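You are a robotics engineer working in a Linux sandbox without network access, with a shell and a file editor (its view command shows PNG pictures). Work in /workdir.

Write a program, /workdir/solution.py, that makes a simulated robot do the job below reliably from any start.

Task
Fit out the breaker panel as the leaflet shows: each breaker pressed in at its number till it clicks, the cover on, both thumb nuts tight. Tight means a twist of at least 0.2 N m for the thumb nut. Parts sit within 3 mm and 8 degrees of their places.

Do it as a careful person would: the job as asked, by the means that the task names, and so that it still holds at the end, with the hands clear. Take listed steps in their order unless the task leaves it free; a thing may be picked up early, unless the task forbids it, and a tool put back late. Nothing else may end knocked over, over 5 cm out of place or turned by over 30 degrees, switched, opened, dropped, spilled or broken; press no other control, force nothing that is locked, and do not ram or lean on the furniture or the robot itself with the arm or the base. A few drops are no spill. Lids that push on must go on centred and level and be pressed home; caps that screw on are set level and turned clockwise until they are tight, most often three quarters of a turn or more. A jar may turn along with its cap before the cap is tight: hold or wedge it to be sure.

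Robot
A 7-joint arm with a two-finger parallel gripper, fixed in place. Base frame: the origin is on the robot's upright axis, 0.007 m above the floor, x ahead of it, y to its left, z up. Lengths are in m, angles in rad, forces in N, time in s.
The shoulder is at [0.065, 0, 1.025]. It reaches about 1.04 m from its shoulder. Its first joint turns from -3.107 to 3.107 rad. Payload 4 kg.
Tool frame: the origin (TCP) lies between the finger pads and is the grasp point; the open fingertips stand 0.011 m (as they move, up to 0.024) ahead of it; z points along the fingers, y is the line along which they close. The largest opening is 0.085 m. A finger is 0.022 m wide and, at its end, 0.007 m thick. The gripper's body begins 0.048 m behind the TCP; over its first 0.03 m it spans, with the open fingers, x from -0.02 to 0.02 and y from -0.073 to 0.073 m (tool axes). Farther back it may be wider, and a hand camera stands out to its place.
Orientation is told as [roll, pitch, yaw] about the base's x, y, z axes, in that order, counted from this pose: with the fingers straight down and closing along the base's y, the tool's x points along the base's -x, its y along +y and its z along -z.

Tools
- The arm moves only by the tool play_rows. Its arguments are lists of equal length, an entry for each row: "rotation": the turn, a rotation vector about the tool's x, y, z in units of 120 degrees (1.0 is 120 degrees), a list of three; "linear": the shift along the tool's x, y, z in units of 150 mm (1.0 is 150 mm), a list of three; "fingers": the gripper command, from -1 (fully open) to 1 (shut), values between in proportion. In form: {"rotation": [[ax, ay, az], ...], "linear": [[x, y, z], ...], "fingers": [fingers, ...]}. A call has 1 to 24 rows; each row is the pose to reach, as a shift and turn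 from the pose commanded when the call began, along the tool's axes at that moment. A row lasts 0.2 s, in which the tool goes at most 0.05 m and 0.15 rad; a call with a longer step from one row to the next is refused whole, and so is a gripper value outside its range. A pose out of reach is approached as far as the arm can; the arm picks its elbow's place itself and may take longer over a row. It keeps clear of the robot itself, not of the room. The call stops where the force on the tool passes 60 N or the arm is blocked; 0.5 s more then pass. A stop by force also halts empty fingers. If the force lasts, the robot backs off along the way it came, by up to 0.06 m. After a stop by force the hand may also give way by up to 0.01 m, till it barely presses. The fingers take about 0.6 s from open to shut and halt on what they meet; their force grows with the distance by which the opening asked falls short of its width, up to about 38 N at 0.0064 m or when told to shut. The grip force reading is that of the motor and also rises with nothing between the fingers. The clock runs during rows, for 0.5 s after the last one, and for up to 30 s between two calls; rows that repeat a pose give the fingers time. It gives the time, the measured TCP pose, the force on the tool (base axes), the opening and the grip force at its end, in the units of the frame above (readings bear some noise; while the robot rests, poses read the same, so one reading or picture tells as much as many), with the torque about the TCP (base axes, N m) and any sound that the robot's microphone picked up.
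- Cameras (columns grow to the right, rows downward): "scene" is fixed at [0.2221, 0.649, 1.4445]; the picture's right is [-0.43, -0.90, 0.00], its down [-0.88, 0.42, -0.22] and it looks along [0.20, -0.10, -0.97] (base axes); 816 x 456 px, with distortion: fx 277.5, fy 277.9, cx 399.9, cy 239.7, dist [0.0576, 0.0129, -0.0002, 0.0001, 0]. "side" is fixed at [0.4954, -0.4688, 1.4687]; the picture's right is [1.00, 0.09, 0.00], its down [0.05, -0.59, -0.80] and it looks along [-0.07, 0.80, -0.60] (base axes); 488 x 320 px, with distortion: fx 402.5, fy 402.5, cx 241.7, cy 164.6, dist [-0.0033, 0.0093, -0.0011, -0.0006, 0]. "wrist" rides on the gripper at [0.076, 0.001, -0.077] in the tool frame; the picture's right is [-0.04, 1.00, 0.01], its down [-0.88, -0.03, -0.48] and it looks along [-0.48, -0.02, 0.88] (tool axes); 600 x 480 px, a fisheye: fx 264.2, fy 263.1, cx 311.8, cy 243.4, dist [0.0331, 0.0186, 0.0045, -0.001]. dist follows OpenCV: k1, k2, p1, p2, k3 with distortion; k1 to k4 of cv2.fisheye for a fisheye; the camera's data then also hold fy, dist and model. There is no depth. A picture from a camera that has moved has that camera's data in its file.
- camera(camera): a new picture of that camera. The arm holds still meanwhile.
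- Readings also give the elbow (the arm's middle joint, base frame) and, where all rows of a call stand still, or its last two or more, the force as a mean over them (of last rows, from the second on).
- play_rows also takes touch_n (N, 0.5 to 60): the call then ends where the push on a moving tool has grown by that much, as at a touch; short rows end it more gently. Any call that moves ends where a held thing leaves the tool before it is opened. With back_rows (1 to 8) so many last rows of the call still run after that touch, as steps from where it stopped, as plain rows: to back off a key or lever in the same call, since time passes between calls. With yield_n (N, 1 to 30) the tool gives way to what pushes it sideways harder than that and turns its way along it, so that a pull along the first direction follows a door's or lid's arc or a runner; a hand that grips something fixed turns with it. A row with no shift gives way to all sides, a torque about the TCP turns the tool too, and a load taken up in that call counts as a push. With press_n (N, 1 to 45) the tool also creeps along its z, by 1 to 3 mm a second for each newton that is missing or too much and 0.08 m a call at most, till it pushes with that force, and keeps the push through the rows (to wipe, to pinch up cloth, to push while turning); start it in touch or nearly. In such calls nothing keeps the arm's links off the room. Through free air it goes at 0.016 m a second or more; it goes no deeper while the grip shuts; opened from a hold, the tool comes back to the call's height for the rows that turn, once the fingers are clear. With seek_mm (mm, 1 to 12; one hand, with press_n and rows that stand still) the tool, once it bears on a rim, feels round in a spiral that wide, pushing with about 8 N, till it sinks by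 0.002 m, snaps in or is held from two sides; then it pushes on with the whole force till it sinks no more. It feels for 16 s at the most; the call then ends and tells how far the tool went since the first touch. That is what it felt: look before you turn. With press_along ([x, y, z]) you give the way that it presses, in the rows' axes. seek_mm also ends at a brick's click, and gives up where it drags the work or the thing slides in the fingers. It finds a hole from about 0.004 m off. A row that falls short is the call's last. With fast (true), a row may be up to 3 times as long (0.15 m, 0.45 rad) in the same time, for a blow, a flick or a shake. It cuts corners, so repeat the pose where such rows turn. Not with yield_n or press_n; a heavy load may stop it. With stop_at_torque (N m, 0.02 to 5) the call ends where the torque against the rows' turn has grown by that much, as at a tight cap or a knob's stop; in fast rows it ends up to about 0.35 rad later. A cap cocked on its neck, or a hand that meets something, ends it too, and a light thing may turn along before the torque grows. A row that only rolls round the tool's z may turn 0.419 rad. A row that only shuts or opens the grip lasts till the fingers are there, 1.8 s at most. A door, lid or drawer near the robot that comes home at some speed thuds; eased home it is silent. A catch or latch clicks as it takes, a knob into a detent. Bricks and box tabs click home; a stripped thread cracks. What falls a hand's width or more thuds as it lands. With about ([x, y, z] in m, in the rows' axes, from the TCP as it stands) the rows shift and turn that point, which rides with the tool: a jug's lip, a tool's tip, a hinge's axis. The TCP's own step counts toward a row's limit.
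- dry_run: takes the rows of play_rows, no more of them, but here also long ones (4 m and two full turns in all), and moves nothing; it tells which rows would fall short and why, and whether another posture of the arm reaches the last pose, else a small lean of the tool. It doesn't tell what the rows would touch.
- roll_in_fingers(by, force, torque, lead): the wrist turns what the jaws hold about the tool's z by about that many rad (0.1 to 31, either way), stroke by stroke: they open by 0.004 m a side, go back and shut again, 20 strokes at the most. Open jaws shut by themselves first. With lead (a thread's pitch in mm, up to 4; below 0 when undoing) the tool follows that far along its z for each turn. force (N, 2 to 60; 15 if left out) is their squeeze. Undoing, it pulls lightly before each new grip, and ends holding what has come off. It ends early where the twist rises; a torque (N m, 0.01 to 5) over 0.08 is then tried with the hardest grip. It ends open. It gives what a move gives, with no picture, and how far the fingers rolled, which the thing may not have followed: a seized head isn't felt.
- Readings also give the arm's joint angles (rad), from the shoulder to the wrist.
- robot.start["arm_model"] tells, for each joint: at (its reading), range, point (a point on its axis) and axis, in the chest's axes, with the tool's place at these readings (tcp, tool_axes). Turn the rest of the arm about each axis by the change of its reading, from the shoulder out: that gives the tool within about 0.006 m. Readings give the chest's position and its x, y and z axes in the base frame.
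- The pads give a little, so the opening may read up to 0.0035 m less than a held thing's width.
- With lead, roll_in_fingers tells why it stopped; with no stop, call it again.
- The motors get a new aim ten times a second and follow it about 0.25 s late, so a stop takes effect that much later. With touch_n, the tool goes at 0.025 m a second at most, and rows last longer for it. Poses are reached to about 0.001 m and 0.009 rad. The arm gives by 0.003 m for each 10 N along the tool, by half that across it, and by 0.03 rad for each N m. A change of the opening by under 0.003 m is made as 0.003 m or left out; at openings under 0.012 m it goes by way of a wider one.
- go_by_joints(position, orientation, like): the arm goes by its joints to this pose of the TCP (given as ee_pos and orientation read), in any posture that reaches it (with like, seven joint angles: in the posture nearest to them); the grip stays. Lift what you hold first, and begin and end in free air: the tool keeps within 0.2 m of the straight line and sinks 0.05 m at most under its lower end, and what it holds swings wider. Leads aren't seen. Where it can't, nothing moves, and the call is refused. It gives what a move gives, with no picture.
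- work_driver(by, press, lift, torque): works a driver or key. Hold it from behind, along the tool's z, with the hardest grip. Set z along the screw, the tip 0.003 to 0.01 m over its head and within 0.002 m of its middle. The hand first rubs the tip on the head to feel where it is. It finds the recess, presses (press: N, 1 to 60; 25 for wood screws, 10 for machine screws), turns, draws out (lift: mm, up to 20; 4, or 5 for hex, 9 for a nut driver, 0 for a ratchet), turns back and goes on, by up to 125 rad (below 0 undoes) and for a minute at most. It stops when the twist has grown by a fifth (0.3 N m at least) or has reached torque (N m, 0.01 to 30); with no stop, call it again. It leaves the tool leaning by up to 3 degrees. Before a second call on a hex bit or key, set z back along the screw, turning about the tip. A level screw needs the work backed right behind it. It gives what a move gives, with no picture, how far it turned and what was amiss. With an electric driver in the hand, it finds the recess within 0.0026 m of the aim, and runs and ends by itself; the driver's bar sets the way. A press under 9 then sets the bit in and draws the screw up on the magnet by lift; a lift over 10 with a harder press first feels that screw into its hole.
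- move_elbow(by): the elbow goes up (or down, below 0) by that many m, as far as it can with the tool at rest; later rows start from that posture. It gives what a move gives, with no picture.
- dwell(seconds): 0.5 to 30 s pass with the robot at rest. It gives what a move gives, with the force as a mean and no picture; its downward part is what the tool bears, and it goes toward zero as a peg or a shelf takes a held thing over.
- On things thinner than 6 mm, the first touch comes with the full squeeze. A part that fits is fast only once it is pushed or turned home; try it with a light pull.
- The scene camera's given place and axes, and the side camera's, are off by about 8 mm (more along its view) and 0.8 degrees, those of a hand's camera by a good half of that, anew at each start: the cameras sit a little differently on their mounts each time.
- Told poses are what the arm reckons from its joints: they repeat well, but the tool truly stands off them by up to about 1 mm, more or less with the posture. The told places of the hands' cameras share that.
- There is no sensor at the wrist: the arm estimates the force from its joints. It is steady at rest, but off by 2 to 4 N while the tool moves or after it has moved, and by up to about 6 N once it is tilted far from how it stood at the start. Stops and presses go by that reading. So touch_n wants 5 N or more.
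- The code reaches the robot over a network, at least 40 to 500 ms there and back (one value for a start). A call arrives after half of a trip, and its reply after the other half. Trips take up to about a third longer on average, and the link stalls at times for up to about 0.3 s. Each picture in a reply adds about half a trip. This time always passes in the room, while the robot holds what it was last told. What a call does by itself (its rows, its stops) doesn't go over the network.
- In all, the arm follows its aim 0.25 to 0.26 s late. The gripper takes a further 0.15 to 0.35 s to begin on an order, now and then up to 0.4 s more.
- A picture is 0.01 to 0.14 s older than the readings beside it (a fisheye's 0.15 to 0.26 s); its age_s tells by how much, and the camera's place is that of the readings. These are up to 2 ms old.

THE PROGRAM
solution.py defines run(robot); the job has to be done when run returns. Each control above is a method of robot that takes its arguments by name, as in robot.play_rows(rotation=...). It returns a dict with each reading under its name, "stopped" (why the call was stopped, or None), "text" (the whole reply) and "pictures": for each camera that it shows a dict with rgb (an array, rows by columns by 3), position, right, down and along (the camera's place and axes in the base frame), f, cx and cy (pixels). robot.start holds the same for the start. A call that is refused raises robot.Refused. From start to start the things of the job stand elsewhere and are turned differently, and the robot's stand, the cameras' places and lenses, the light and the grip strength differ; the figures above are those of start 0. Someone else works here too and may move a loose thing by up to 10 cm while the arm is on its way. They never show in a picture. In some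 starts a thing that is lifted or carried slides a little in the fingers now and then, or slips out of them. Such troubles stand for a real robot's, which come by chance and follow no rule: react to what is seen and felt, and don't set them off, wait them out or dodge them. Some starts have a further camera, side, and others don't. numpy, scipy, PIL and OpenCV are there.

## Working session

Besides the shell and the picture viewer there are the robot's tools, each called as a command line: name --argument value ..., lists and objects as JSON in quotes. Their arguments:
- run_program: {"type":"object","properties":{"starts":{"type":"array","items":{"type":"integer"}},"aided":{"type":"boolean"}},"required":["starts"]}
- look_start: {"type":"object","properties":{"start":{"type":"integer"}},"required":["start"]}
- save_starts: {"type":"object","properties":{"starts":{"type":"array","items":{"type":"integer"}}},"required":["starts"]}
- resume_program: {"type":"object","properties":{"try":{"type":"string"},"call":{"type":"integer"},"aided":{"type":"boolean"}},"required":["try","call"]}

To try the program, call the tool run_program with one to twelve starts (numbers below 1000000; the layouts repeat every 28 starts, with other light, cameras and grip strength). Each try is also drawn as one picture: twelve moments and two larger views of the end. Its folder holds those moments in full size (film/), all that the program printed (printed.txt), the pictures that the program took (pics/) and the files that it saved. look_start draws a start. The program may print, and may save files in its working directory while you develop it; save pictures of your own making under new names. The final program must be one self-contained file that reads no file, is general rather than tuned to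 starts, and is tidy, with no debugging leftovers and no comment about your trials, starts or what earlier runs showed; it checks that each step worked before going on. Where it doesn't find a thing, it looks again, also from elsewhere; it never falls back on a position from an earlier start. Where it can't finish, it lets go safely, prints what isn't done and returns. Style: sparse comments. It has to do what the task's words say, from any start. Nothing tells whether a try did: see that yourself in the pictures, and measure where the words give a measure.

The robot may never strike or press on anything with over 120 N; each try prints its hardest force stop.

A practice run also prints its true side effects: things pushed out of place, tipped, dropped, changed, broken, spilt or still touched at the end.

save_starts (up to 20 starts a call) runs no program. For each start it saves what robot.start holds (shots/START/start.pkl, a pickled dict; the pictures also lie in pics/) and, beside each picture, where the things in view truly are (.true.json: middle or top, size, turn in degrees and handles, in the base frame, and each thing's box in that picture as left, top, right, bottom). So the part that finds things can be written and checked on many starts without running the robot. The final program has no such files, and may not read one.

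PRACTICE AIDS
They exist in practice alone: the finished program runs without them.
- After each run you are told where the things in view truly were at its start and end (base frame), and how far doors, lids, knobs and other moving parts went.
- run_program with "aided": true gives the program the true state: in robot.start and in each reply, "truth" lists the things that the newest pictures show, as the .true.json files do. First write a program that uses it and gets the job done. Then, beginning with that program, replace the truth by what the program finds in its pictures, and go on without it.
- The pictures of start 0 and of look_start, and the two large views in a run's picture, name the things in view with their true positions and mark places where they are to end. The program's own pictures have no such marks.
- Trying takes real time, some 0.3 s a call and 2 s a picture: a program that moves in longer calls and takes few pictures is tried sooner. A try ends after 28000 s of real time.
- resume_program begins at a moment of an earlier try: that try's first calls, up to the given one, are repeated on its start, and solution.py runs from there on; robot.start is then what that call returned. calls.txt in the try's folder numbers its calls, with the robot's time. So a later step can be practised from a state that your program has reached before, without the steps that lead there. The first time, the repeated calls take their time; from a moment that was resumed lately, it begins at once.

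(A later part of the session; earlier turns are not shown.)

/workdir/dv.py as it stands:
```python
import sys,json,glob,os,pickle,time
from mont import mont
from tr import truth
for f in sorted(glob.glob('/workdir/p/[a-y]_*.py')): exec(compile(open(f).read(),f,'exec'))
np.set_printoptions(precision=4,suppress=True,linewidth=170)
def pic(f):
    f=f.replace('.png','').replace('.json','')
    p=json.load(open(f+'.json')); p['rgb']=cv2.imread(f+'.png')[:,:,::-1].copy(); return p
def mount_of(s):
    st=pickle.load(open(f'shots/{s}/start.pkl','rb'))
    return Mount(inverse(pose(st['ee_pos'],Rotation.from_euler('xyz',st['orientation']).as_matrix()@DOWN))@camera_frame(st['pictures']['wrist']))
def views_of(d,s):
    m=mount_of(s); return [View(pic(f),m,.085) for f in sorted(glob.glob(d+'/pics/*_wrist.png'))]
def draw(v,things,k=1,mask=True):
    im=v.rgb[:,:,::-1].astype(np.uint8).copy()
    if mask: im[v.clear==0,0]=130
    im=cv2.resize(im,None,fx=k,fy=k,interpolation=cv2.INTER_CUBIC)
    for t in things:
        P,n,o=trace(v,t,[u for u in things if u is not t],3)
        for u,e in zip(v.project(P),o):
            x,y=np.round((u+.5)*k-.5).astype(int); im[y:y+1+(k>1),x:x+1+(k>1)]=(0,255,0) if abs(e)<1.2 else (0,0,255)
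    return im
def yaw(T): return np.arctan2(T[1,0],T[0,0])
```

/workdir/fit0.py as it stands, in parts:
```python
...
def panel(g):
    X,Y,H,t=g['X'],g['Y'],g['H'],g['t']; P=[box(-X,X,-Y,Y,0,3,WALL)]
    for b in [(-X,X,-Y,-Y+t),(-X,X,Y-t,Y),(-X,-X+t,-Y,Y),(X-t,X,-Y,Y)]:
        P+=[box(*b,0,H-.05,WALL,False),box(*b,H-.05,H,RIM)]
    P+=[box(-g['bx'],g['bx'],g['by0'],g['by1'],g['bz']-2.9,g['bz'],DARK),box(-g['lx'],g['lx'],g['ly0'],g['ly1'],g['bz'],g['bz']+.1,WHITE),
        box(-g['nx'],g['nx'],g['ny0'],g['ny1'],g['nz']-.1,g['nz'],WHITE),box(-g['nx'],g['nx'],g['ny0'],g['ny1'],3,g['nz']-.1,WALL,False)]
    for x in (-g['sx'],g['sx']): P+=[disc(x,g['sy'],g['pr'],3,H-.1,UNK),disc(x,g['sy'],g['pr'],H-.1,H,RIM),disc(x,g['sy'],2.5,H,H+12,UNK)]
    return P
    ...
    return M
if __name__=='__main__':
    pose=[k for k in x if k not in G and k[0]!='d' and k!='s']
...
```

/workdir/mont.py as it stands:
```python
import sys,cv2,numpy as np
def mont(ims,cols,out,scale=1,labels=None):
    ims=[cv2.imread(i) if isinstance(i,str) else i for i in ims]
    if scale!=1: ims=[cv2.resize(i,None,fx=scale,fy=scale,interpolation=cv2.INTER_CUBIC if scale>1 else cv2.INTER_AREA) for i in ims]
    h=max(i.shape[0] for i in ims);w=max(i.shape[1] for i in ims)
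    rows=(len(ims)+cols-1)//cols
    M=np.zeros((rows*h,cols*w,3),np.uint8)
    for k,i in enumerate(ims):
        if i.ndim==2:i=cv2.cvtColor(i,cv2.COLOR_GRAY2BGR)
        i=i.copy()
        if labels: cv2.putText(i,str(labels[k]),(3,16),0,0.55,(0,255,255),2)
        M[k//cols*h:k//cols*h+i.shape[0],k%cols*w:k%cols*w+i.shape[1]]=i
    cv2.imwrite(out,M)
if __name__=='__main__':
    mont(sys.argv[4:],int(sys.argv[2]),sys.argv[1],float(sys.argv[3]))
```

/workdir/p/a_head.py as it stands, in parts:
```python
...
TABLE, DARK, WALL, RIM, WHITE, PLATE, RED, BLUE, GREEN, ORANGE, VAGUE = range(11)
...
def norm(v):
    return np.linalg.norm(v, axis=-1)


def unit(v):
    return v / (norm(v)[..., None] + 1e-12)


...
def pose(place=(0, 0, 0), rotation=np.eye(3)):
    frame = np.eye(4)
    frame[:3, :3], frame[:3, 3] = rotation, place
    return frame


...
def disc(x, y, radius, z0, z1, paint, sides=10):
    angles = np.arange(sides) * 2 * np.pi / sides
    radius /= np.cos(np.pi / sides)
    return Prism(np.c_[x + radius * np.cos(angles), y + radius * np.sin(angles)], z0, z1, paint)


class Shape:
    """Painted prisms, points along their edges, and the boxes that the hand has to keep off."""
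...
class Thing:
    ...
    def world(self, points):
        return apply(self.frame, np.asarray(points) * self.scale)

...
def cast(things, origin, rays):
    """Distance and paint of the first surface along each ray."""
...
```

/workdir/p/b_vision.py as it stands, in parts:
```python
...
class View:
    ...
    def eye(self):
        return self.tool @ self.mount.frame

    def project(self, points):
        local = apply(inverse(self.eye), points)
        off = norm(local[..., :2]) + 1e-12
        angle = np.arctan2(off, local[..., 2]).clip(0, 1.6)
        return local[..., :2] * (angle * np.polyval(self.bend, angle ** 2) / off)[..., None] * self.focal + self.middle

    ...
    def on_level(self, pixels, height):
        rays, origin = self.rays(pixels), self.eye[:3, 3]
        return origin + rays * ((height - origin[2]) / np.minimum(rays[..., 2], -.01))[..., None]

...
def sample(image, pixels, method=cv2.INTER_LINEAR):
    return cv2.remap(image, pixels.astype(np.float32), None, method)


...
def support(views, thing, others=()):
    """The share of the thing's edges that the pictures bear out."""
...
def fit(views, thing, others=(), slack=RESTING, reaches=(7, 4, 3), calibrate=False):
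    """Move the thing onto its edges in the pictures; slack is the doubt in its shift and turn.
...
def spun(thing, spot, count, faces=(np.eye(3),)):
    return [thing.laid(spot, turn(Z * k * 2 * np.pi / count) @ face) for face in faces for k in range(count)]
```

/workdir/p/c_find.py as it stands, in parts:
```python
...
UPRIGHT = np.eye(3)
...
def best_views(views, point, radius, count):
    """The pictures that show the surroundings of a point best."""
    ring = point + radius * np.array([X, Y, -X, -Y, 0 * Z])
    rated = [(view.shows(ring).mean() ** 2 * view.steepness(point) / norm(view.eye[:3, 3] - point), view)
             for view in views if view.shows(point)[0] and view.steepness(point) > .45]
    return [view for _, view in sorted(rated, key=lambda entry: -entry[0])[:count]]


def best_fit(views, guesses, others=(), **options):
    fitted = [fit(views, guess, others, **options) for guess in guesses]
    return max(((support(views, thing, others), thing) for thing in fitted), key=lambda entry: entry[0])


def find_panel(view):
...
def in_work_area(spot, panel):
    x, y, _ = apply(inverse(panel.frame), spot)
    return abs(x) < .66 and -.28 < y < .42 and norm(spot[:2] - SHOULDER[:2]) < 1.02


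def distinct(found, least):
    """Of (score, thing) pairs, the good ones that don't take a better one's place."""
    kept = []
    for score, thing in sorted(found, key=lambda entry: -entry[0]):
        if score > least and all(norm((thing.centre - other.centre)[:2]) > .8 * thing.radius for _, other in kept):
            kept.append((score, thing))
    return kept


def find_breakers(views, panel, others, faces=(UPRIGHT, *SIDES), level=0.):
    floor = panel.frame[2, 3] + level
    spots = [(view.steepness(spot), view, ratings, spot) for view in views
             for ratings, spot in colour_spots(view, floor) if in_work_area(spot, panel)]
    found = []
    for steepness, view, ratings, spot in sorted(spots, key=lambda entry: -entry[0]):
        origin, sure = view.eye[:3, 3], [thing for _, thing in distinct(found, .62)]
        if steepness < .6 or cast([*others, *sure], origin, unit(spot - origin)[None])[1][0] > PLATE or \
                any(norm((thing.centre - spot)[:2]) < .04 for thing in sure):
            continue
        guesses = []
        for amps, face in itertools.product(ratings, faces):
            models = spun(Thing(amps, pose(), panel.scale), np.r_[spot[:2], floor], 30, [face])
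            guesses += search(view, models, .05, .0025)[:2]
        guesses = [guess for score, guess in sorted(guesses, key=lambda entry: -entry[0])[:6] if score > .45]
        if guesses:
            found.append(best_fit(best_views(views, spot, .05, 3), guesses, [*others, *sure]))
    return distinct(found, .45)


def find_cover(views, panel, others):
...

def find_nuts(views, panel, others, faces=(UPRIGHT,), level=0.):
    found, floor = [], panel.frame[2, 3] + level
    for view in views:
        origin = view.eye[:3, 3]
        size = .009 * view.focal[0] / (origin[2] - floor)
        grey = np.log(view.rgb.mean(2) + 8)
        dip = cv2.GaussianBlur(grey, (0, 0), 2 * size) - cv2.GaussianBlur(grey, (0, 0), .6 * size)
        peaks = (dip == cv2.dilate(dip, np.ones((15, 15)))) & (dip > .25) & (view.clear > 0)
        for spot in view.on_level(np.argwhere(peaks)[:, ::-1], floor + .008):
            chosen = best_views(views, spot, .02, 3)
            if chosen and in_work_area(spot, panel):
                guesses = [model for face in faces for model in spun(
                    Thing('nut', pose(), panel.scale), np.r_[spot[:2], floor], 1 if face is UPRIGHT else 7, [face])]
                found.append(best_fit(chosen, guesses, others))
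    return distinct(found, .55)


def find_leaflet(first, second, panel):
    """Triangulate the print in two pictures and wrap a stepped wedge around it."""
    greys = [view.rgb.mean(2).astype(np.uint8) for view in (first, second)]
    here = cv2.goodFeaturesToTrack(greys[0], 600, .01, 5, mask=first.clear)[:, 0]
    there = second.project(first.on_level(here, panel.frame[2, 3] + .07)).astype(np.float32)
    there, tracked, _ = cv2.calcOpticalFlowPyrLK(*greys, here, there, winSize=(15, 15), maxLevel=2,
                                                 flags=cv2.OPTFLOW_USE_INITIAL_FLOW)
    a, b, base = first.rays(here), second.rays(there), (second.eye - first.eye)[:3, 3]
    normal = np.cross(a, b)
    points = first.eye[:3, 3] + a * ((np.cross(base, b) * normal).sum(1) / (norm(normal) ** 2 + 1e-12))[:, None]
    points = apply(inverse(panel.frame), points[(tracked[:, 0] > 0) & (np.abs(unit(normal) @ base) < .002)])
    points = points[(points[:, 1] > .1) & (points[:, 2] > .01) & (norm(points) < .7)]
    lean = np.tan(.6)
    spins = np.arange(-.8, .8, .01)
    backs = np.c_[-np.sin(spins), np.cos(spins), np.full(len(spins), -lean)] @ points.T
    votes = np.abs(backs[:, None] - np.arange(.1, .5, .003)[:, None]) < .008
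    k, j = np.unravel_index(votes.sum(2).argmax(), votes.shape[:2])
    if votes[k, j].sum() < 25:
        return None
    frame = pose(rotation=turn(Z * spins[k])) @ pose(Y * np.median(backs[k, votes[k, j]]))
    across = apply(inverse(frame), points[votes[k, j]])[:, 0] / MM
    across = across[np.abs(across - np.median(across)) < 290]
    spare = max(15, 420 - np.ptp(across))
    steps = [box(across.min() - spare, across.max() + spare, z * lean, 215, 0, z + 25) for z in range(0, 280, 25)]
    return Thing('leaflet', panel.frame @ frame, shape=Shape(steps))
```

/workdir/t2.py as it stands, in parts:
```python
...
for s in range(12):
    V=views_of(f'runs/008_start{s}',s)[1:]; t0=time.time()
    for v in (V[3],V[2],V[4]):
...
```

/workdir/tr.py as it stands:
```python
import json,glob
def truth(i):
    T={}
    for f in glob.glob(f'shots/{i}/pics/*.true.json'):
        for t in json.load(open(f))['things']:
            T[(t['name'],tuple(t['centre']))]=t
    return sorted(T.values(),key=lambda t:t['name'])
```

run_program --starts '[12,13,15,16,19,20,21,24,25,26,34,35]'

```text
start 12: the program crashed; ended at 33 s after 10 calls; force stops 0; side effects: none; picture: runs/009_start12/film.png
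truly, at the start (base frame, m): panel cover middle [0.618, 0.288, 0.758], turned 101.0 degrees; forty amp breaker middle [0.268, 0.825, 0.772], turned -70.0 degrees; twenty amp breaker middle [0.064, 0.574, 0.76], turned -111.0 degrees; fifteen amp breaker middle [0.183, 0.685, 0.76], turned 99.0 degrees; thirty amp breaker middle [0.19, 0.872, 0.772], turned -121.0 degrees; twenty amp breaker middle [-0.014, 0.707, 0.76], turned -56.0 degrees; thumb nut middle [0.331, 0.295, 0.756], turned -17.0 degrees; thumb nut middle [0.478, 0.104, 0.756], turned -105.0 degrees
truly, at the end (base frame, m): panel cover middle [0.618, 0.288, 0.758], turned 101.0 degrees; forty amp breaker middle [0.268, 0.825, 0.772], turned -70.0 degrees; twenty amp breaker middle [0.064, 0.574, 0.76], turned -111.0 degrees; fifteen amp breaker middle [0.183, 0.685, 0.76], turned 99.0 degrees; thirty amp breaker middle [0.19, 0.872, 0.772], turned -121.0 degrees; twenty amp breaker middle [-0.014, 0.707, 0.76], turned -56.0 degrees; thumb nut middle [0.331, 0.295, 0.756], turned -17.0 degrees; thumb nut middle [0.478, 0.104, 0.756], turned -105.0 degrees; leaflet middle [0.541, 0.691, 0.875], turned -42.0 degrees
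Traceback (most recent call last):
  File "solution.py", line 647, in run
    g=arm.vantage(panel.centre,.24,roll,out,sd); arm.swing(g); V.append(arm.look()); print(round(strain(g),1),end=' ')
                                                 ~~~~~~~~~^^^
  File "solution.py", line 625, in swing
    self.follow(sweep([to_polar(self.frame), to_polar(goal)]))
    ~~~~~~~~~~~^^^^^^^^^^^^^^^^^^^^^^^^^^^^^^^^^^^^^^^^^^^^^^^
  File "solution.py", line 622, in follow
    raise Setback(f'the arm stopped on its way: {self.stopped}')
<run_path>.Setback: the arm stopped on its way: out of reach

start 13: the program ran to its end; ended at 60 s after 37 calls; force stops 0; side effects: none; picture: runs/009_start13/film.png
truly, at the start (base frame, m): panel cover middle [0.655, -0.251, 0.744], turned -36.0 degrees; forty amp breaker middle [0.448, 0.416, 0.758], turned -173.0 degrees; twenty amp breaker middle [0.361, 0.263, 0.746], turned 58.0 degrees; fifteen amp breaker middle [0.357, 0.405, 0.746], turned 126.0 degrees; thirty amp breaker middle [0.534, 0.278, 0.758], turned -19.0 degrees; twenty amp breaker middle [0.399, 0.541, 0.746], turned 106.0 degrees; thumb nut middle [0.396, -0.281, 0.742], turned -173.0 degrees; thumb nut middle [0.385, -0.228, 0.742], turned -51.0 degrees; leaflet middle [0.783, 0.207, 0.872], turned -90.0 degrees
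truly, at the end (base frame, m): panel cover middle [0.655, -0.251, 0.744], turned -36.0 degrees; forty amp breaker middle [0.448, 0.416, 0.758], turned -173.0 degrees; twenty amp breaker middle [0.361, 0.263, 0.746], turned 58.0 degrees; fifteen amp breaker middle [0.357, 0.405, 0.746], turned 126.0 degrees; thirty amp breaker middle [0.534, 0.278, 0.758], turned -19.0 degrees; twenty amp breaker middle [0.399, 0.541, 0.746], turned 106.0 degrees; thumb nut middle [0.396, -0.281, 0.742], turned -173.0 degrees; thumb nut middle [0.385, -0.228, 0.742], turned -51.0 degrees
0 0 0 0.7 0 0 0 0.0 -0.55 [0.4712 0.0949 0.7329] 0.963 0.71 [0.773 0.208 0.883]

start 15: the program ran to its end; ended at 70 s after 35 calls; force stops 0; side effects: none; picture: runs/009_start15/film.png
truly, at the start (base frame, m): panel cover middle [0.744, 0.267, 0.746], turned -100.0 degrees; forty amp breaker middle [0.216, 0.606, 0.76], turned -80.0 degrees; twenty amp breaker middle [0.155, 0.362, 0.748], turned 18.0 degrees; fifteen amp breaker middle [0.094, 0.463, 0.748], turned 150.0 degrees; thirty amp breaker middle [0.094, 0.716, 0.76], turned 47.0 degrees; twenty amp breaker middle [0.0, 0.55, 0.748], turned 18.0 degrees; thumb nut middle [0.331, 0.26, 0.744], turned 98.0 degrees; thumb nut middle [0.51, 0.078, 0.744], turned -74.0 degrees
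truly, at the end (base frame, m): panel cover middle [0.744, 0.267, 0.746], turned -100.0 degrees; forty amp breaker middle [0.216, 0.606, 0.76], turned -80.0 degrees; twenty amp breaker middle [0.155, 0.362, 0.748], turned 18.0 degrees; fifteen amp breaker middle [0.094, 0.463, 0.748], turned 150.0 degrees; thirty amp breaker middle [0.094, 0.716, 0.76], turned 47.0 degrees; twenty amp breaker middle [0.0, 0.55, 0.748], turned 18.0 degrees; thumb nut middle [0.331, 0.26, 0.744], turned 98.0 degrees; thumb nut middle [0.51, 0.078, 0.744], turned -74.0 degrees
0 0 0 0.6 0 0 0 0 -0.0 [0.3483 0.3975 0.7355] 0.9406 0.82 [0.485 0.64  0.885]

start 16: the program ran to its end; ended at 53 s after 36 calls; force stops 0; side effects: none; picture: runs/009_start16/film.png
truly, at the start (base frame, m): panel cover middle [0.545, -0.322, 0.751], turned 15.0 degrees; forty amp breaker middle [0.577, 0.327, 0.765], turned -11.0 degrees; twenty amp breaker middle [0.417, 0.266, 0.753], turned 131.0 degrees; fifteen amp breaker middle [0.459, 0.427, 0.774], turned -100.0 degrees; thirty amp breaker middle [0.471, 0.508, 0.765], turned 172.0 degrees; twenty amp breaker middle [0.339, 0.431, 0.753], turned -29.0 degrees; thumb nut middle [0.541, -0.16, 0.749], turned 107.0 degrees; thumb nut middle [0.424, -0.152, 0.749], turned -158.0 degrees
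truly, at the end (base frame, m): panel cover middle [0.545, -0.322, 0.751], turned 15.0 degrees; forty amp breaker middle [0.577, 0.327, 0.765], turned -11.0 degrees; twenty amp breaker middle [0.417, 0.266, 0.753], turned 131.0 degrees; fifteen amp breaker middle [0.459, 0.427, 0.774], turned -100.0 degrees; thirty amp breaker middle [0.471, 0.508, 0.765], turned 172.0 degrees; twenty amp breaker middle [0.339, 0.431, 0.753], turned -29.0 degrees; thumb nut middle [0.541, -0.16, 0.749], turned 107.0 degrees; thumb nut middle [0.424, -0.152, 0.749], turned -158.0 degrees
0 0 0 0.6 0 0 0 0 0.55 [0.4995 0.0613 0.7403] 0.9454 0.87 [0.787 0.03  0.89 ]

start 19: the program ran to its end; ended at 62 s after 37 calls; force stops 0; side effects: none; picture: runs/009_start19/film.png
truly, at the start (base frame, m): panel cover middle [0.61, 0.238, 0.743], turned -36.0 degrees; forty amp breaker middle [0.144, 0.689, 0.758], turned -142.0 degrees; twenty amp breaker middle [0.024, 0.649, 0.746], turned -29.0 degrees; fifteen amp breaker middle [0.103, 0.533, 0.746], turned 37.0 degrees; thirty amp breaker middle [0.247, 0.733, 0.758], turned -31.0 degrees; twenty amp breaker middle [-0.011, 0.73, 0.746], turned 25.0 degrees; thumb nut middle [0.394, 0.284, 0.741], turned 86.0 degrees; thumb nut middle [0.396, 0.192, 0.741], turned -145.0 degrees
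truly, at the end (base frame, m): panel cover middle [0.61, 0.238, 0.743], turned -36.0 degrees; forty amp breaker middle [0.144, 0.689, 0.758], turned -142.0 degrees; twenty amp breaker middle [0.024, 0.649, 0.746], turned -29.0 degrees; fifteen amp breaker middle [0.103, 0.533, 0.746], turned 37.0 degrees; thirty amp breaker middle [0.247, 0.733, 0.758], turned -31.0 degrees; twenty amp breaker middle [-0.011, 0.73, 0.746], turned 25.0 degrees; thumb nut middle [0.394, 0.284, 0.741], turned 86.0 degrees; thumb nut middle [0.396, 0.192, 0.741], turned -145.0 degrees
0.5 0 0 0.5 0 0 0.5 0 -0.55 [0.3235 0.4401 0.7326] 0.9857 0.86 [0.553 0.605 0.883]

start 20: the program crashed; ended at 7 s after 3 calls; force stops 0; side effects: none; picture: runs/009_start20/film.png
truly, at the start (base frame, m): panel cover middle [0.264, -0.686, 0.757], turned 42.0 degrees; forty amp breaker middle [0.713, -0.271, 0.772], turned 161.0 degrees; twenty amp breaker middle [0.57, -0.165, 0.76], turned 19.0 degrees; fifteen amp breaker middle [0.78, -0.059, 0.76], turned -8.0 degrees; thirty amp breaker middle [0.89, -0.223, 0.772], turned 14.0 degrees; twenty amp breaker middle [0.713, -0.112, 0.76], turned 177.0 degrees; thumb nut middle [0.342, -0.454, 0.755], turned -29.0 degrees; thumb nut middle [0.116, -0.635, 0.755], turned 173.0 degrees
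truly, at the end (base frame, m): panel cover middle [0.264, -0.686, 0.757], turned 42.0 degrees; forty amp breaker middle [0.713, -0.271, 0.772], turned 161.0 degrees; twenty amp breaker middle [0.57, -0.165, 0.76], turned 19.0 degrees; fifteen amp breaker middle [0.78, -0.059, 0.76], turned -8.0 degrees; thirty amp breaker middle [0.89, -0.223, 0.772], turned 14.0 degrees; twenty amp breaker middle [0.713, -0.112, 0.76], turned 177.0 degrees; thumb nut middle [0.342, -0.454, 0.755], turned -29.0 degrees; thumb nut middle [0.116, -0.635, 0.755], turned 173.0 degrees; leaflet middle [0.774, -0.571, 0.883], turned -125.0 degrees
Traceback (most recent call last):
  File "solution.py", line 647, in run
    g=arm.vantage(panel.centre,.24,roll,out,sd); arm.swing(g); V.append(arm.look()); print(round(strain(g),1),end=' ')
                                                 ~~~~~~~~~^^^
  File "solution.py", line 625, in swing
    self.follow(sweep([to_polar(self.frame), to_polar(goal)]))
    ~~~~~~~~~~~^^^^^^^^^^^^^^^^^^^^^^^^^^^^^^^^^^^^^^^^^^^^^^^
  File "solution.py", line 622, in follow
    raise Setback(f'the arm stopped on its way: {self.stopped}')
<run_path>.Setback: the arm stopped on its way: out of reach

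start 21: the program ran to its end; ended at 68 s after 37 calls; force stops 0; side effects: none; picture: runs/009_start21/film.png
truly, at the start (base frame, m): panel cover middle [0.519, -0.338, 0.758], turned -91.0 degrees; forty amp breaker middle [0.494, 0.455, 0.772], turned -24.0 degrees; twenty amp breaker middle [0.356, 0.284, 0.76], turned 131.0 degrees; fifteen amp breaker middle [0.508, 0.341, 0.782], turned -110.0 degrees; thirty amp breaker middle [0.458, 0.255, 0.772], turned -46.0 degrees; twenty amp breaker middle [0.366, 0.421, 0.76], turned 119.0 degrees; thumb nut middle [0.36, -0.205, 0.756], turned 139.0 degrees; thumb nut middle [0.274, -0.36, 0.756], turned 89.0 degrees
truly, at the end (base frame, m): panel cover middle [0.519, -0.338, 0.758], turned -91.0 degrees; forty amp breaker middle [0.494, 0.455, 0.772], turned -24.0 degrees; twenty amp breaker middle [0.356, 0.284, 0.76], turned 131.0 degrees; fifteen amp breaker middle [0.508, 0.341, 0.782], turned -110.0 degrees; thirty amp breaker middle [0.458, 0.255, 0.772], turned -46.0 degrees; twenty amp breaker middle [0.366, 0.421, 0.76], turned 119.0 degrees; thumb nut middle [0.36, -0.205, 0.756], turned 139.0 degrees; thumb nut middle [0.274, -0.36, 0.756], turned 89.0 degrees
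0 0 0 0.6 0 0 0 0 -0.55 [0.4705 0.0347 0.7473] 0.9597 0.77 [0.679 0.074 0.897]

start 24: the program ran to its end; ended at 56 s after 35 calls; force stops 0; side effects: none; picture: runs/009_start24/film.png
truly, at the start (base frame, m): panel cover middle [0.507, 0.298, 0.756], turned 139.0 degrees; forty amp breaker middle [0.099, 0.659, 0.771], turned -27.0 degrees; twenty amp breaker middle [0.019, 0.501, 0.758], turned -53.0 degrees; fifteen amp breaker middle [-0.016, 0.584, 0.758], turned 163.0 degrees; thirty amp breaker middle [0.044, 0.794, 0.771], turned 157.0 degrees; twenty amp breaker middle [-0.133, 0.657, 0.758], turned -160.0 degrees; thumb nut middle [0.36, 0.169, 0.754], turned -6.0 degrees; thumb nut middle [0.401, 0.042, 0.754], turned 175.0 degrees; leaflet middle [0.36, 0.687, 0.883], turned -47.0 degrees
truly, at the end (base frame, m): panel cover middle [0.507, 0.298, 0.756], turned 139.0 degrees; forty amp breaker middle [0.099, 0.659, 0.771], turned -27.0 degrees; twenty amp breaker middle [0.019, 0.501, 0.758], turned -53.0 degrees; fifteen amp breaker middle [-0.016, 0.584, 0.758], turned 163.0 degrees; thirty amp breaker middle [0.044, 0.794, 0.771], turned 157.0 degrees; twenty amp breaker middle [-0.133, 0.657, 0.758], turned -160.0 degrees; thumb nut middle [0.36, 0.169, 0.754], turned -6.0 degrees; thumb nut middle [0.401, 0.042, 0.754], turned 175.0 degrees
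0 0 0 0.5 0 0 0 0 -0.0 [0.2435 0.4527 0.7457] 0.9804 0.83 [0.354 0.674 0.896]

start 25: the program crashed; ended at 14 s after 4 calls; force stops 0; side effects: none; picture: runs/009_start25/film.png
truly, at the start (base frame, m): panel cover middle [0.723, -0.101, 0.754], turned -82.0 degrees; forty amp breaker middle [0.71, 0.413, 0.769], turned -145.0 degrees; twenty amp breaker middle [0.466, 0.369, 0.756], turned -17.0 degrees; fifteen amp breaker middle [0.467, 0.469, 0.779], turned -56.0 degrees; thirty amp breaker middle [0.62, 0.653, 0.769], turned 174.0 degrees; twenty amp breaker middle [0.579, 0.505, 0.756], turned 112.0 degrees; thumb nut middle [0.565, -0.131, 0.752], turned -101.0 degrees; thumb nut middle [0.514, -0.166, 0.752], turned 89.0 degrees
truly, at the end (base frame, m): panel cover middle [0.723, -0.101, 0.754], turned -82.0 degrees; forty amp breaker middle [0.71, 0.413, 0.769], turned -145.0 degrees; twenty amp breaker middle [0.466, 0.369, 0.756], turned -17.0 degrees; fifteen amp breaker middle [0.467, 0.469, 0.779], turned -56.0 degrees; thirty amp breaker middle [0.62, 0.653, 0.769], turned 174.0 degrees; twenty amp breaker middle [0.579, 0.505, 0.756], turned 112.0 degrees; thumb nut middle [0.565, -0.131, 0.752], turned -101.0 degrees; thumb nut middle [0.514, -0.166, 0.752], turned 89.0 degrees; leaflet middle [0.919, 0.209, 0.886], turned -87.0 degrees
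Traceback (most recent call last):
  File "solution.py", line 647, in run
    g=arm.vantage(panel.centre,.24,roll,out,sd); arm.swing(g); V.append(arm.look()); print(round(strain(g),1),end=' ')
                                                 ~~~~~~~~~^^^
  File "solution.py", line 625, in swing
    self.follow(sweep([to_polar(self.frame), to_polar(goal)]))
    ~~~~~~~~~~~^^^^^^^^^^^^^^^^^^^^^^^^^^^^^^^^^^^^^^^^^^^^^^^
  File "solution.py", line 622, in follow
    raise Setback(f'the arm stopped on its way: {self.stopped}')
<run_path>.Setback: the arm stopped on its way: out of reach

start 26: the program ran to its end; ended at 73 s after 37 calls; force stops 0; side effects: none; picture: runs/009_start26/film.png
truly, at the start (base frame, m): panel cover middle [0.485, -0.318, 0.754], turned -90.0 degrees; forty amp breaker middle [0.661, 0.383, 0.77], turned 88.0 degrees; twenty amp breaker middle [0.443, 0.35, 0.757], turned 126.0 degrees; fifteen amp breaker middle [0.379, 0.286, 0.757], turned -173.0 degrees; thirty amp breaker middle [0.593, 0.297, 0.77], turned -93.0 degrees; twenty amp breaker middle [0.446, 0.536, 0.757], turned -79.0 degrees; thumb nut middle [0.302, -0.179, 0.752], turned -180.0 degrees; thumb nut middle [0.292, -0.291, 0.752], turned 44.0 degrees
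truly, at the end (base frame, m): panel cover middle [0.485, -0.318, 0.754], turned -90.0 degrees; forty amp breaker middle [0.661, 0.383, 0.77], turned 88.0 degrees; twenty amp breaker middle [0.443, 0.35, 0.757], turned 126.0 degrees; fifteen amp breaker middle [0.379, 0.286, 0.757], turned -173.0 degrees; thirty amp breaker middle [0.593, 0.297, 0.77], turned -93.0 degrees; twenty amp breaker middle [0.446, 0.536, 0.757], turned -79.0 degrees; thumb nut middle [0.302, -0.179, 0.752], turned -180.0 degrees; thumb nut middle [0.292, -0.291, 0.752], turned 44.0 degrees
0 0 0 0.6 0 0 0 0 -0.55 [0.4797 0.0373 0.7431] 1.0361 0.83 [0.823 0.071 0.893]

start 34: the program ran to its end; ended at 71 s after 37 calls; force stops 0; side effects: none; picture: runs/009_start34/film.png
truly, at the start (base frame, m): panel cover middle [0.763, 0.119, 0.759], turned 156.0 degrees; forty amp breaker middle [0.233, 0.741, 0.775], turned 57.0 degrees; twenty amp breaker middle [0.223, 0.436, 0.761], turned -57.0 degrees; fifteen amp breaker middle [0.197, 0.537, 0.761], turned 78.0 degrees; thirty amp breaker middle [0.297, 0.554, 0.775], turned -41.0 degrees; twenty amp breaker middle [0.168, 0.652, 0.785], turned -59.0 degrees; thumb nut middle [0.382, 0.169, 0.757], turned -121.0 degrees; thumb nut middle [0.491, 0.126, 0.757], turned -131.0 degrees
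truly, at the end (base frame, m): panel cover middle [0.763, 0.119, 0.759], turned 156.0 degrees; forty amp breaker middle [0.233, 0.741, 0.775], turned 57.0 degrees; twenty amp breaker middle [0.223, 0.436, 0.761], turned -57.0 degrees; fifteen amp breaker middle [0.197, 0.537, 0.761], turned 78.0 degrees; thirty amp breaker middle [0.297, 0.554, 0.775], turned -41.0 degrees; twenty amp breaker middle [0.168, 0.652, 0.785], turned -59.0 degrees; thumb nut middle [0.382, 0.169, 0.757], turned -121.0 degrees; thumb nut middle [0.491, 0.126, 0.757], turned -131.0 degrees
1.4 0 0 0.4 0 0 1.0 0 0.55 [0.4395 0.3772 0.7476] 1.0508 0.85 [0.615 0.63  0.898]

start 35: the program ran to its end; ended at 51 s after 36 calls; force stops 0; side effects: none; picture: runs/009_start35/film.png
truly, at the start (base frame, m): panel cover middle [0.565, -0.266, 0.745], turned -98.0 degrees; forty amp breaker middle [0.518, 0.307, 0.76], turned 82.0 degrees; twenty amp breaker middle [0.349, 0.304, 0.747], turned -92.0 degrees; fifteen amp breaker middle [0.343, 0.167, 0.747], turned -175.0 degrees; thirty amp breaker middle [0.566, 0.446, 0.76], turned 105.0 degrees; twenty amp breaker middle [0.413, 0.432, 0.747], turned -53.0 degrees; thumb nut middle [0.338, -0.229, 0.743], turned -36.0 degrees; thumb nut middle [0.439, -0.31, 0.743], turned 123.0 degrees
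truly, at the end (base frame, m): panel cover middle [0.565, -0.266, 0.745], turned -98.0 degrees; forty amp breaker middle [0.518, 0.307, 0.76], turned 82.0 degrees; twenty amp breaker middle [0.349, 0.304, 0.747], turned -92.0 degrees; fifteen amp breaker middle [0.343, 0.167, 0.747], turned -175.0 degrees; thirty amp breaker middle [0.566, 0.446, 0.76], turned 105.0 degrees; twenty amp breaker middle [0.413, 0.432, 0.747], turned -53.0 degrees; thumb nut middle [0.338, -0.229, 0.743], turned -36.0 degrees; thumb nut middle [0.439, -0.31, 0.743], turned 123.0 degrees
0 0 0 0.6 0 0 0 0 0.55 [0.4764 0.0629 0.7341] 0.9938 0.86 [0.785 0.163 0.884]
```

```bash
cd /workdir && cat > t3.py <<'E'
from dv import *
NAMES={'forty':40,'thirt':30,'twent':20,'fifte':15,'panel':'cover','thumb':'nut'}
def prep(d,s):
    V=views_of(d,s)[1:]
    if '008' in d:
        for v in (V[3],V[2],V[4]):
            P=find_panel(v)
            if P: break
        return V,fit(V,P,slack=(.02,.02,.02,0,0,.2),reaches=(10,7,4,3),calibrate=True),[]
    P=find_panel(V[-17]); P=fit(V[-17:-8],P,slack=(.02,.02,.03,0,0,.1),reaches=(20,14,9,6,4,3,3),calibrate=True)
    return V[-6:],P,[find_leaflet(*V[-8:-6],P)]
def rep(found,s):
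    T=truth(s); o=[]
    for sc,t in found:
        c=min(T,key=lambda u:norm(u['centre']-t.centre)); e=norm(c['centre']-t.centre)*1e3
        o.append(f"{t.kind}:{sc:.2f}/{e:.0f}"+('' if NAMES.get(c['name'][:5])==t.kind and e<15 else '!!'))
    return ' '.join(o)
if __name__=='__main__':
  for d,s in [(f'runs/009_start{s}',s) for s in (13,15,16,19,21,24,26,34,35)]+[(f'runs/008_start{s}',s) for s in range(12)]:
    V,P,L=prep(d,s); t0=time.time()
    B=find_breakers(V,P,[P]+L); t1=time.time(); O=[P]+L+[t for _,t in B]
    C=find_cover(V,P,O); t2=time.time()
    N=find_nuts(V,P,O+[t for _,t in C])
    print(s,rep(B,s),'|',rep(C,s),'|',rep(N,s),np.round([t1-t0,t2-t1,time.time()-t2],1),flush=True)
E
python t3.py
```

```text
13 20:0.90/2 30:0.87/1 20:0.86/2 15:0.84/1 40:0.83/1 | cover:0.94/2 | nut:0.77/2 nut:0.74/2 nut:0.72/34!! nut:0.72/24!! nut:0.69/25!! nut:0.69/29!! nut:0.65/34!! nut:0.64/26!! nut:0.64/262!! nut:0.63/35!! nut:0.63/26!! nut:0.62/125!! nut:0.62/20!! nut:0.61/23!! nut:0.60/35!! nut:0.60/142!! nut:0.59/162!! nut:0.59/252!! nut:0.59/44!! nut:0.57/189!! nut:0.56/24!! nut:0.56/32!! [7.2 4.4 2.8]
15 40:0.92/2 15:0.91/1 20:0.91/2 20:0.90/2 30:0.88/2 | cover:0.95/1 | nut:0.81/1 nut:0.77/29!! nut:0.77/1 nut:0.72/166!! nut:0.70/34!! nut:0.69/37!! nut:0.69/32!! nut:0.68/33!! nut:0.68/153!! nut:0.67/32!! nut:0.67/32!! nut:0.67/185!! nut:0.66/25!! nut:0.65/175!! nut:0.64/24!! nut:0.63/29!! nut:0.62/86!! nut:0.62/24!! nut:0.61/23!! nut:0.60/23!! nut:0.60/36!! nut:0.56/166!! nut:0.56/19!! nut:0.56/129!! nut:0.56/31!! nut:0.56/128!! nut:0.56/52!! [4.6 4.2 3. ]
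16 20:0.88/2 20:0.84/2 30:0.83/2 40:0.82/2 15:0.81/1 | cover:0.91/2 | nut:0.78/1 nut:0.77/2 nut:0.68/176!! nut:0.67/150!! nut:0.66/29!! nut:0.66/171!! nut:0.65/208!! nut:0.65/226!! nut:0.65/27!! nut:0.64/216!! nut:0.62/30!! nut:0.62/195!! nut:0.61/31!! nut:0.60/30!! nut:0.60/39!! nut:0.59/148!! nut:0.59/36!! nut:0.58/29!! nut:0.58/24!! nut:0.57/137!! nut:0.56/195!! nut:0.56/22!! nut:0.55/24!! nut:0.55/42!! nut:0.55/168!! [2.5 4.  3.4]
19 40:0.91/2 20:0.91/2 15:0.89/2 20:0.87/2 30:0.86/2 | cover:0.92/2 | nut:0.78/1 nut:0.77/1 nut:0.75/32!! nut:0.75/33!! nut:0.72/25!! nut:0.70/39!! nut:0.68/30!! nut:0.67/24!! nut:0.65/23!! nut:0.64/40!! nut:0.64/198!! nut:0.64/123!! nut:0.64/33!! nut:0.64/146!! nut:0.63/26!! nut:0.63/219!! nut:0.62/176!! nut:0.61/56!! nut:0.60/35!! nut:0.60/36!! nut:0.59/89!! nut:0.58/24!! nut:0.57/198!! nut:0.57/32!! nut:0.56/152!! nut:0.55/24!! [2.7 3.9 3. ]
21 30:0.90/1 40:0.85/2 20:0.85/2 20:0.83/1 15:0.76/1 | cover:0.94/2 | nut:0.79/2 nut:0.74/34!! nut:0.74/2 nut:0.72/35!! nut:0.67/210!! nut:0.66/182!! nut:0.65/228!! nut:0.65/25!! nut:0.63/155!! nut:0.63/238!! nut:0.62/29!! nut:0.62/32!! nut:0.62/37!! nut:0.61/35!! nut:0.59/27!! nut:0.58/185!! nut:0.57/218!! nut:0.57/46!! nut:0.56/226!! nut:0.55/37!! [2.7 3.7 3.4]
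24 40:0.94/2 20:0.88/2 15:0.87/1 20:0.83/1 30:0.79/2 | cover:0.92/1 | nut:0.76/1 nut:0.75/37!! nut:0.74/23!! nut:0.73/38!! nut:0.72/32!! nut:0.71/2 nut:0.71/40!! nut:0.71/223!! nut:0.70/174!! nut:0.67/208!! nut:0.66/34!! nut:0.64/247!! nut:0.64/266!! nut:0.64/27!! nut:0.62/19!! nut:0.62/32!! nut:0.61/36!! nut:0.61/248!! nut:0.59/168!! nut:0.58/27!! nut:0.58/221!! nut:0.57/118!! nut:0.56/21!! nut:0.56/28!! nut:0.56/34!! nut:0.56/180!! nut:0.55/34!! nut:0.55/161!! [4.8 4.2 3.6]
26 20:0.88/2 30:0.88/2 40:0.85/2 20:0.85/3 15:0.84/2 | cover:0.90/2 | nut:0.76/2 nut:0.74/2 nut:0.72/27!! nut:0.71/27!! nut:0.68/35!! nut:0.68/36!! nut:0.67/34!! nut:0.66/249!! nut:0.65/36!! nut:0.63/28!! nut:0.61/32!! nut:0.61/193!! nut:0.60/53!! nut:0.59/31!! nut:0.59/32!! nut:0.58/25!! nut:0.58/278!! nut:0.57/218!! nut:0.57/277!! nut:0.56/28!! nut:0.56/24!! nut:0.55/238!! nut:0.55/26!! [4.4 4.8 3.4]
34 30:0.91/2 15:0.90/1 20:0.89/1 40:0.86/2 20:0.82/1 | cover:0.92/1 | nut:0.79/1 nut:0.77/2 nut:0.76/44!! nut:0.75/37!! nut:0.64/31!! nut:0.63/154!! nut:0.63/147!! nut:0.61/35!! nut:0.61/28!! nut:0.61/192!! nut:0.60/44!! nut:0.60/159!! nut:0.60/221!! nut:0.60/138!! nut:0.60/22!! nut:0.59/40!! nut:0.59/202!! nut:0.58/169!! nut:0.57/236!! nut:0.57/33!! nut:0.57/36!! nut:0.56/39!! nut:0.55/30!! [8.6 5.  3.7]
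35 20:0.92/2 15:0.87/1 40:0.86/2 30:0.84/2 20:0.84/2 | cover:0.93/1 | nut:0.80/30!! nut:0.79/1 nut:0.76/2 nut:0.71/27!! nut:0.70/43!! nut:0.69/22!! nut:0.68/37!! nut:0.66/34!! nut:0.66/34!! nut:0.66/30!! nut:0.65/29!! nut:0.65/25!! nut:0.64/168!! nut:0.64/207!! nut:0.64/223!! nut:0.64/250!! nut:0.63/181!! nut:0.63/189!! nut:0.63/35!! nut:0.62/205!! nut:0.61/35!! nut:0.61/98!! nut:0.60/25!! nut:0.60/39!! nut:0.60/38!! nut:0.60/22!! nut:0.60/55!! nut:0.59/34!! nut:0.58/26!! nut:0.56/34!! [3.5 4.2 3.9]
0 15:0.85/3 30:0.84/5 20:0.82/3 40:0.82/4 20:0.80/3 | cover:0.88/3 | nut:0.80/3 nut:0.78/2 nut:0.72/167!! nut:0.70/34!! nut:0.70/28!! nut:0.68/27!! nut:0.65/144!! nut:0.64/31!! nut:0.64/34!! nut:0.63/23!! nut:0.61/211!! nut:0.61/169!! nut:0.61/225!! nut:0.61/143!! nut:0.60/35!! nut:0.59/30!! nut:0.58/33!! nut:0.58/123!! nut:0.58/24!! nut:0.56/31!! nut:0.56/166!! [6.9 4.8 3.3]
1 20:0.89/5 20:0.89/5 15:0.88/5 40:0.86/6 30:0.82/6 20:0.56/222!! | cover:0.95/5 | nut:0.79/5 nut:0.78/5 nut:0.71/273!! nut:0.70/181!! nut:0.68/34!! nut:0.68/251!! nut:0.67/36!! nut:0.67/28!! nut:0.66/24!! nut:0.65/29!! nut:0.65/39!! nut:0.65/46!! nut:0.65/230!! nut:0.62/37!! nut:0.61/35!! nut:0.60/56!! nut:0.60/23!! nut:0.59/180!! nut:0.57/34!! nut:0.57/30!! nut:0.56/176!! nut:0.56/121!! nut:0.55/46!! nut:0.55/211!! [6.6 5.  3.2]
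2 15:0.85/15 20:0.84/13 40:0.83/16!! 30:0.83/15 20:0.81/12 | cover:0.91/12 | nut:0.77/12 nut:0.73/12 nut:0.72/219!! nut:0.72/177!! nut:0.72/165!! nut:0.71/198!! nut:0.70/35!! nut:0.70/176!! nut:0.69/206!! nut:0.69/192!! nut:0.68/22!! nut:0.68/40!! nut:0.66/29!! nut:0.66/27!! nut:0.64/115!! nut:0.63/43!! nut:0.63/45!! nut:0.61/49!! nut:0.60/36!! nut:0.60/33!! nut:0.59/34!! nut:0.59/120!! nut:0.59/94!! nut:0.57/35!! nut:0.57/52!! nut:0.57/59!! nut:0.56/58!! [8.6 5.  2.9]
3 20:0.89/8 40:0.84/9 15:0.82/9 20:0.79/8 30:0.72/9 | cover:0.93/9 | nut:0.80/7 nut:0.72/7 nut:0.71/208!! nut:0.71/155!! nut:0.71/110!! nut:0.70/139!! nut:0.69/18!! nut:0.69/194!! nut:0.69/30!! nut:0.68/28!! nut:0.68/39!! nut:0.67/42!! nut:0.67/43!! nut:0.65/38!! nut:0.65/177!! nut:0.64/32!! nut:0.63/24!! nut:0.63/31!! nut:0.62/156!! nut:0.60/27!! nut:0.60/35!! nut:0.59/30!! nut:0.59/30!! nut:0.58/125!! nut:0.57/24!! nut:0.56/33!! nut:0.56/38!! [4.8 4.8 3.6]
4 15:0.87/8 40:0.85/10 20:0.84/9 30:0.83/9 20:0.75/8 | cover:0.88/8 | nut:0.78/7 nut:0.77/6 nut:0.71/235!! nut:0.70/42!! nut:0.69/34!! nut:0.67/206!! nut:0.66/101!! nut:0.66/145!! nut:0.65/178!! nut:0.64/34!! nut:0.63/42!! nut:0.62/34!! nut:0.62/134!! nut:0.62/35!! nut:0.60/183!! nut:0.60/195!! nut:0.60/36!! nut:0.58/31!! nut:0.55/32!! nut:0.55/35!! [7.3 5.  3.5]
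5 40:0.91/10 20:0.88/8 30:0.85/7 20:0.84/6 15:0.83/7 | cover:0.83/7 | nut:0.81/5 nut:0.80/5 nut:0.77/36!! nut:0.76/43!! nut:0.76/48!! nut:0.73/34!! nut:0.69/32!! nut:0.67/30!! nut:0.66/179!! nut:0.65/144!! nut:0.65/26!! nut:0.64/228!! nut:0.64/40!! nut:0.63/55!! nut:0.62/228!! nut:0.62/247!! nut:0.61/29!! nut:0.61/34!! nut:0.60/32!! nut:0.59/41!! nut:0.57/100!! nut:0.56/45!! nut:0.56/51!! nut:0.56/164!! [8.2 4.8 3.1]
6 30:0.87/10 15:0.81/10 40:0.81/10 20:0.70/9 20:0.69/9 | cover:0.66/11 | nut:0.78/9 nut:0.75/34!! nut:0.73/9 nut:0.70/38!! nut:0.69/40!! nut:0.69/38!! nut:0.64/33!! nut:0.62/212!! nut:0.61/39!! nut:0.60/38!! nut:0.59/147!! nut:0.59/26!! nut:0.59/207!! nut:0.59/224!! nut:0.58/23!! nut:0.58/154!! nut:0.58/27!! nut:0.58/170!! nut:0.57/43!! nut:0.57/182!! nut:0.56/141!! nut:0.56/229!! nut:0.56/60!! nut:0.55/31!! [6.7 5.3 2.9]
7 20:0.93/2 20:0.88/2 30:0.86/2 40:0.86/2 15:0.86/2 | cover:0.92/2 | nut:0.77/31!! nut:0.76/3 nut:0.76/3 nut:0.73/33!! nut:0.69/165!! nut:0.69/34!! nut:0.68/255!! nut:0.68/29!! nut:0.67/192!! nut:0.67/229!! nut:0.66/173!! nut:0.66/34!! nut:0.66/216!! nut:0.65/42!! nut:0.64/27!! nut:0.63/38!! nut:0.62/42!! nut:0.62/38!! nut:0.61/24!! nut:0.59/41!! nut:0.58/57!! nut:0.58/38!! nut:0.57/24!! nut:0.57/161!! nut:0.56/53!! nut:0.56/21!! nut:0.56/18!! nut:0.55/30!! nut:0.55/220!! [6.3 4.7 3.9]
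8 20:0.86/13 20:0.78/13 15:0.77/13 30:0.77/13 40:0.71/13 | cover:0.93/12 | nut:0.76/11 nut:0.75/11 nut:0.72/49!! nut:0.68/35!! nut:0.68/43!! nut:0.66/52!! nut:0.65/225!! nut:0.65/39!! nut:0.64/189!! nut:0.64/29!! nut:0.62/36!! nut:0.62/246!! nut:0.62/44!! nut:0.61/28!! nut:0.59/130!! nut:0.59/207!! nut:0.57/26!! nut:0.57/270!! nut:0.57/29!! nut:0.56/51!! nut:0.56/34!! [6.5 4.5 3. ]
9 30:0.94/3 15:0.94/3 20:0.90/3 20:0.90/3 40:0.88/3 | cover:0.86/2 | nut:0.75/36!! nut:0.74/2 nut:0.74/2 nut:0.72/210!! nut:0.72/28!! nut:0.71/36!! nut:0.71/128!! nut:0.70/179!! nut:0.70/40!! nut:0.70/148!! nut:0.69/29!! nut:0.68/40!! nut:0.68/24!! nut:0.67/247!! nut:0.66/34!! nut:0.64/90!! nut:0.63/257!! nut:0.62/35!! nut:0.60/209!! nut:0.59/30!! nut:0.59/36!! nut:0.59/27!! nut:0.59/31!! nut:0.58/174!! nut:0.56/38!! nut:0.56/32!! nut:0.56/247!! [10.2  4.9  3.6]
10 30:0.83/8 15:0.77/7 20:0.77/7 40:0.74/8 20:0.70/7 | cover:0.88/8 | nut:0.77/7 nut:0.77/8 nut:0.72/24!! nut:0.70/27!! nut:0.70/44!! nut:0.68/26!! nut:0.67/215!! nut:0.66/198!! nut:0.66/33!! nut:0.66/31!! nut:0.62/25!! nut:0.61/43!! nut:0.61/253!! nut:0.60/280!! nut:0.60/210!! nut:0.60/199!! nut:0.60/32!! nut:0.58/19!! nut:0.57/29!! nut:0.57/32!! nut:0.57/163!! nut:0.56/280!! nut:0.56/250!! nut:0.55/42!! [6.5 5.3 3.2]
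11 20:0.90/4 40:0.90/5 20:0.88/5 15:0.86/4 30:0.83/4 20:0.65/168!! | cover:0.92/5 | nut:0.79/4 nut:0.77/3 nut:0.74/30!! nut:0.71/46!! nut:0.70/234!! nut:0.70/30!! nut:0.70/226!! nut:0.67/196!! nut:0.67/206!! nut:0.65/39!! nut:0.64/25!! nut:0.64/33!! nut:0.63/38!! nut:0.63/38!! nut:0.60/129!! nut:0.59/150!! nut:0.59/36!! nut:0.58/31!! nut:0.58/31!! nut:0.57/73!! nut:0.56/21!! [8.4 4.6 3. ]
```

```bash
cd /workdir && python - <<'E'
s=open('p/c_find.py').read()
a=s.index('def find_nuts'); b=s.index('def find_leaflet')
s=s[:a]+'''def darkness(view, nut):
    """How much darker the nut is than what lies around it."""
    rim = cv2.convexHull(view.project(nut.world(nut.shape.points)).astype(np.float32))[:, 0]
    middle = (rim.min(0) + rim.max(0)) / 2
    inside, outside = sample(view.rgb, middle + np.multiply.outer([.65, 1.4], rim - middle)).mean(2) + 5
    return np.log(np.percentile(outside, 45) / np.percentile(inside, 85))


def find_nuts(views, panel, others, faces=(UPRIGHT,), level=0.):
    found, floor = [], panel.frame[2, 3] + level
    for view in views:
        size = .009 * view.focal[0] / (view.eye[2, 3] - floor)
        grey = np.log(view.rgb.mean(2) + 8)
        dip = cv2.GaussianBlur(grey, (0, 0), 2 * size) - cv2.GaussianBlur(grey, (0, 0), .6 * size)
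        peaks = (dip == cv2.dilate(dip, np.ones((15, 15)))) & (dip > .2) & (view.clear > 0)
        for spot in view.on_level(np.argwhere(peaks)[:, ::-1], floor + .008):
            chosen = best_views(views, spot, .02, 3)
            if not chosen or not in_work_area(spot, panel) or hidden(view, spot, others):
                continue
            guesses = [model for face in faces for model in spun(
                Thing('nut', pose(), panel.scale), np.r_[spot[:2], floor], 1 if face is UPRIGHT else 7, [face])]
            score, nut = best_fit(chosen, guesses, others)
            if np.median([darkness(other, nut) for other in chosen if not hidden(other, nut.centre, others)] or 0) > .35:
                found.append((score, nut))
    return distinct(found, .55)


'''+s[b:]
s=s.replace('''def distinct(''','''def hidden(view, spot, others):
    towards = spot - view.eye[:3, 3]
    return cast(others, view.eye[:3, 3], unit(towards)[None])[0][0] < norm(towards)


def distinct(''')
s=s.replace('''        origin, sure = view.eye[:3, 3], [thing for _, thing in distinct(found, .62)]
        if steepness < .6 or cast([*others, *sure], origin, unit(spot - origin)[None])[1][0] > PLATE or \\
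                any(norm((thing.centre - spot)[:2]) < .04 for thing in sure):
''','''        sure = [thing for _, thing in distinct(found, .7)]
        if steepness < .6 or hidden(view, spot, [*others, *sure]) or \\
                any(norm((thing.centre - spot)[:2]) < .04 for thing in sure):
''')
open('p/c_find.py','w').write(s)
E
cat > t4.py <<'E'
from t3 import *
import dv
R={}
for d,s in [(f'runs/009_start{s}',s) for s in (13,15,16,19,21,24,26,34,35)]:
    V,P,L=prep(d,s)
    B=find_breakers(V,P,[P]+L); O=[P]+L+[t for _,t in B]
    C=find_cover(V,P,O)
    N=find_nuts(V,P,O+[t for _,t in C])
    print(s,len(B),rep(N,s),[round(float(darkness(best_views(V,t.centre,.02,1)[0],t)),2) for _,t in N],flush=True)
    for r,h in itertools.product((12.4,12.8,13.2,13.6),(14,15,16)):
        t=Thing('nut',N[0][1].frame,P.scale,Shape([disc(0,0,r,0,h,DARK,24)])); W=best_views(V,t.centre,.02,3); R.setdefault((r,h),[]).append(support(W,fit(W,t)))
    pickle.dump([(t.kind,t.frame,t.scale,[(p.low,p.high) for p in t.shape.parts]) for t in O+[t for _,t in C+N[:2]]],open(f'v/w{s}.pkl','wb'))
print({k:round(float(np.mean(v)),2) for k,v in R.items()})
E
python t4.py
```

```text
13 5 nut:0.77/2 nut:0.74/2 [0.9, 0.83]
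15 5 nut:0.81/1 nut:0.77/1 [1.06, 0.89]
16 5 nut:0.78/1 nut:0.77/2 [0.57, 0.66]
19 5 nut:0.78/1 nut:0.77/1 [0.72, 0.88]
21 5 nut:0.79/2 nut:0.74/2 [0.77, 0.79]
24 5 nut:0.76/1 nut:0.71/2 [0.97, 1.03]
26 5 nut:0.76/2 nut:0.74/2 [0.87, 1.03]
34 5 nut:0.79/1 nut:0.77/2 [0.64, 0.81]
35 5 nut:0.79/1 nut:0.76/2 [0.92, 0.97]
{(12.4, 14): 0.64, (12.4, 15): 0.65, (12.4, 16): 0.67, (12.8, 14): 0.73, (12.8, 15): 0.74, (12.8, 16): 0.75, (13.2, 14): 0.78, (13.2, 15): 0.79, (13.2, 16): 0.78, (13.6, 14): 0.77, (13.6, 15): 0.77, (13.6, 16): 0.76}
```

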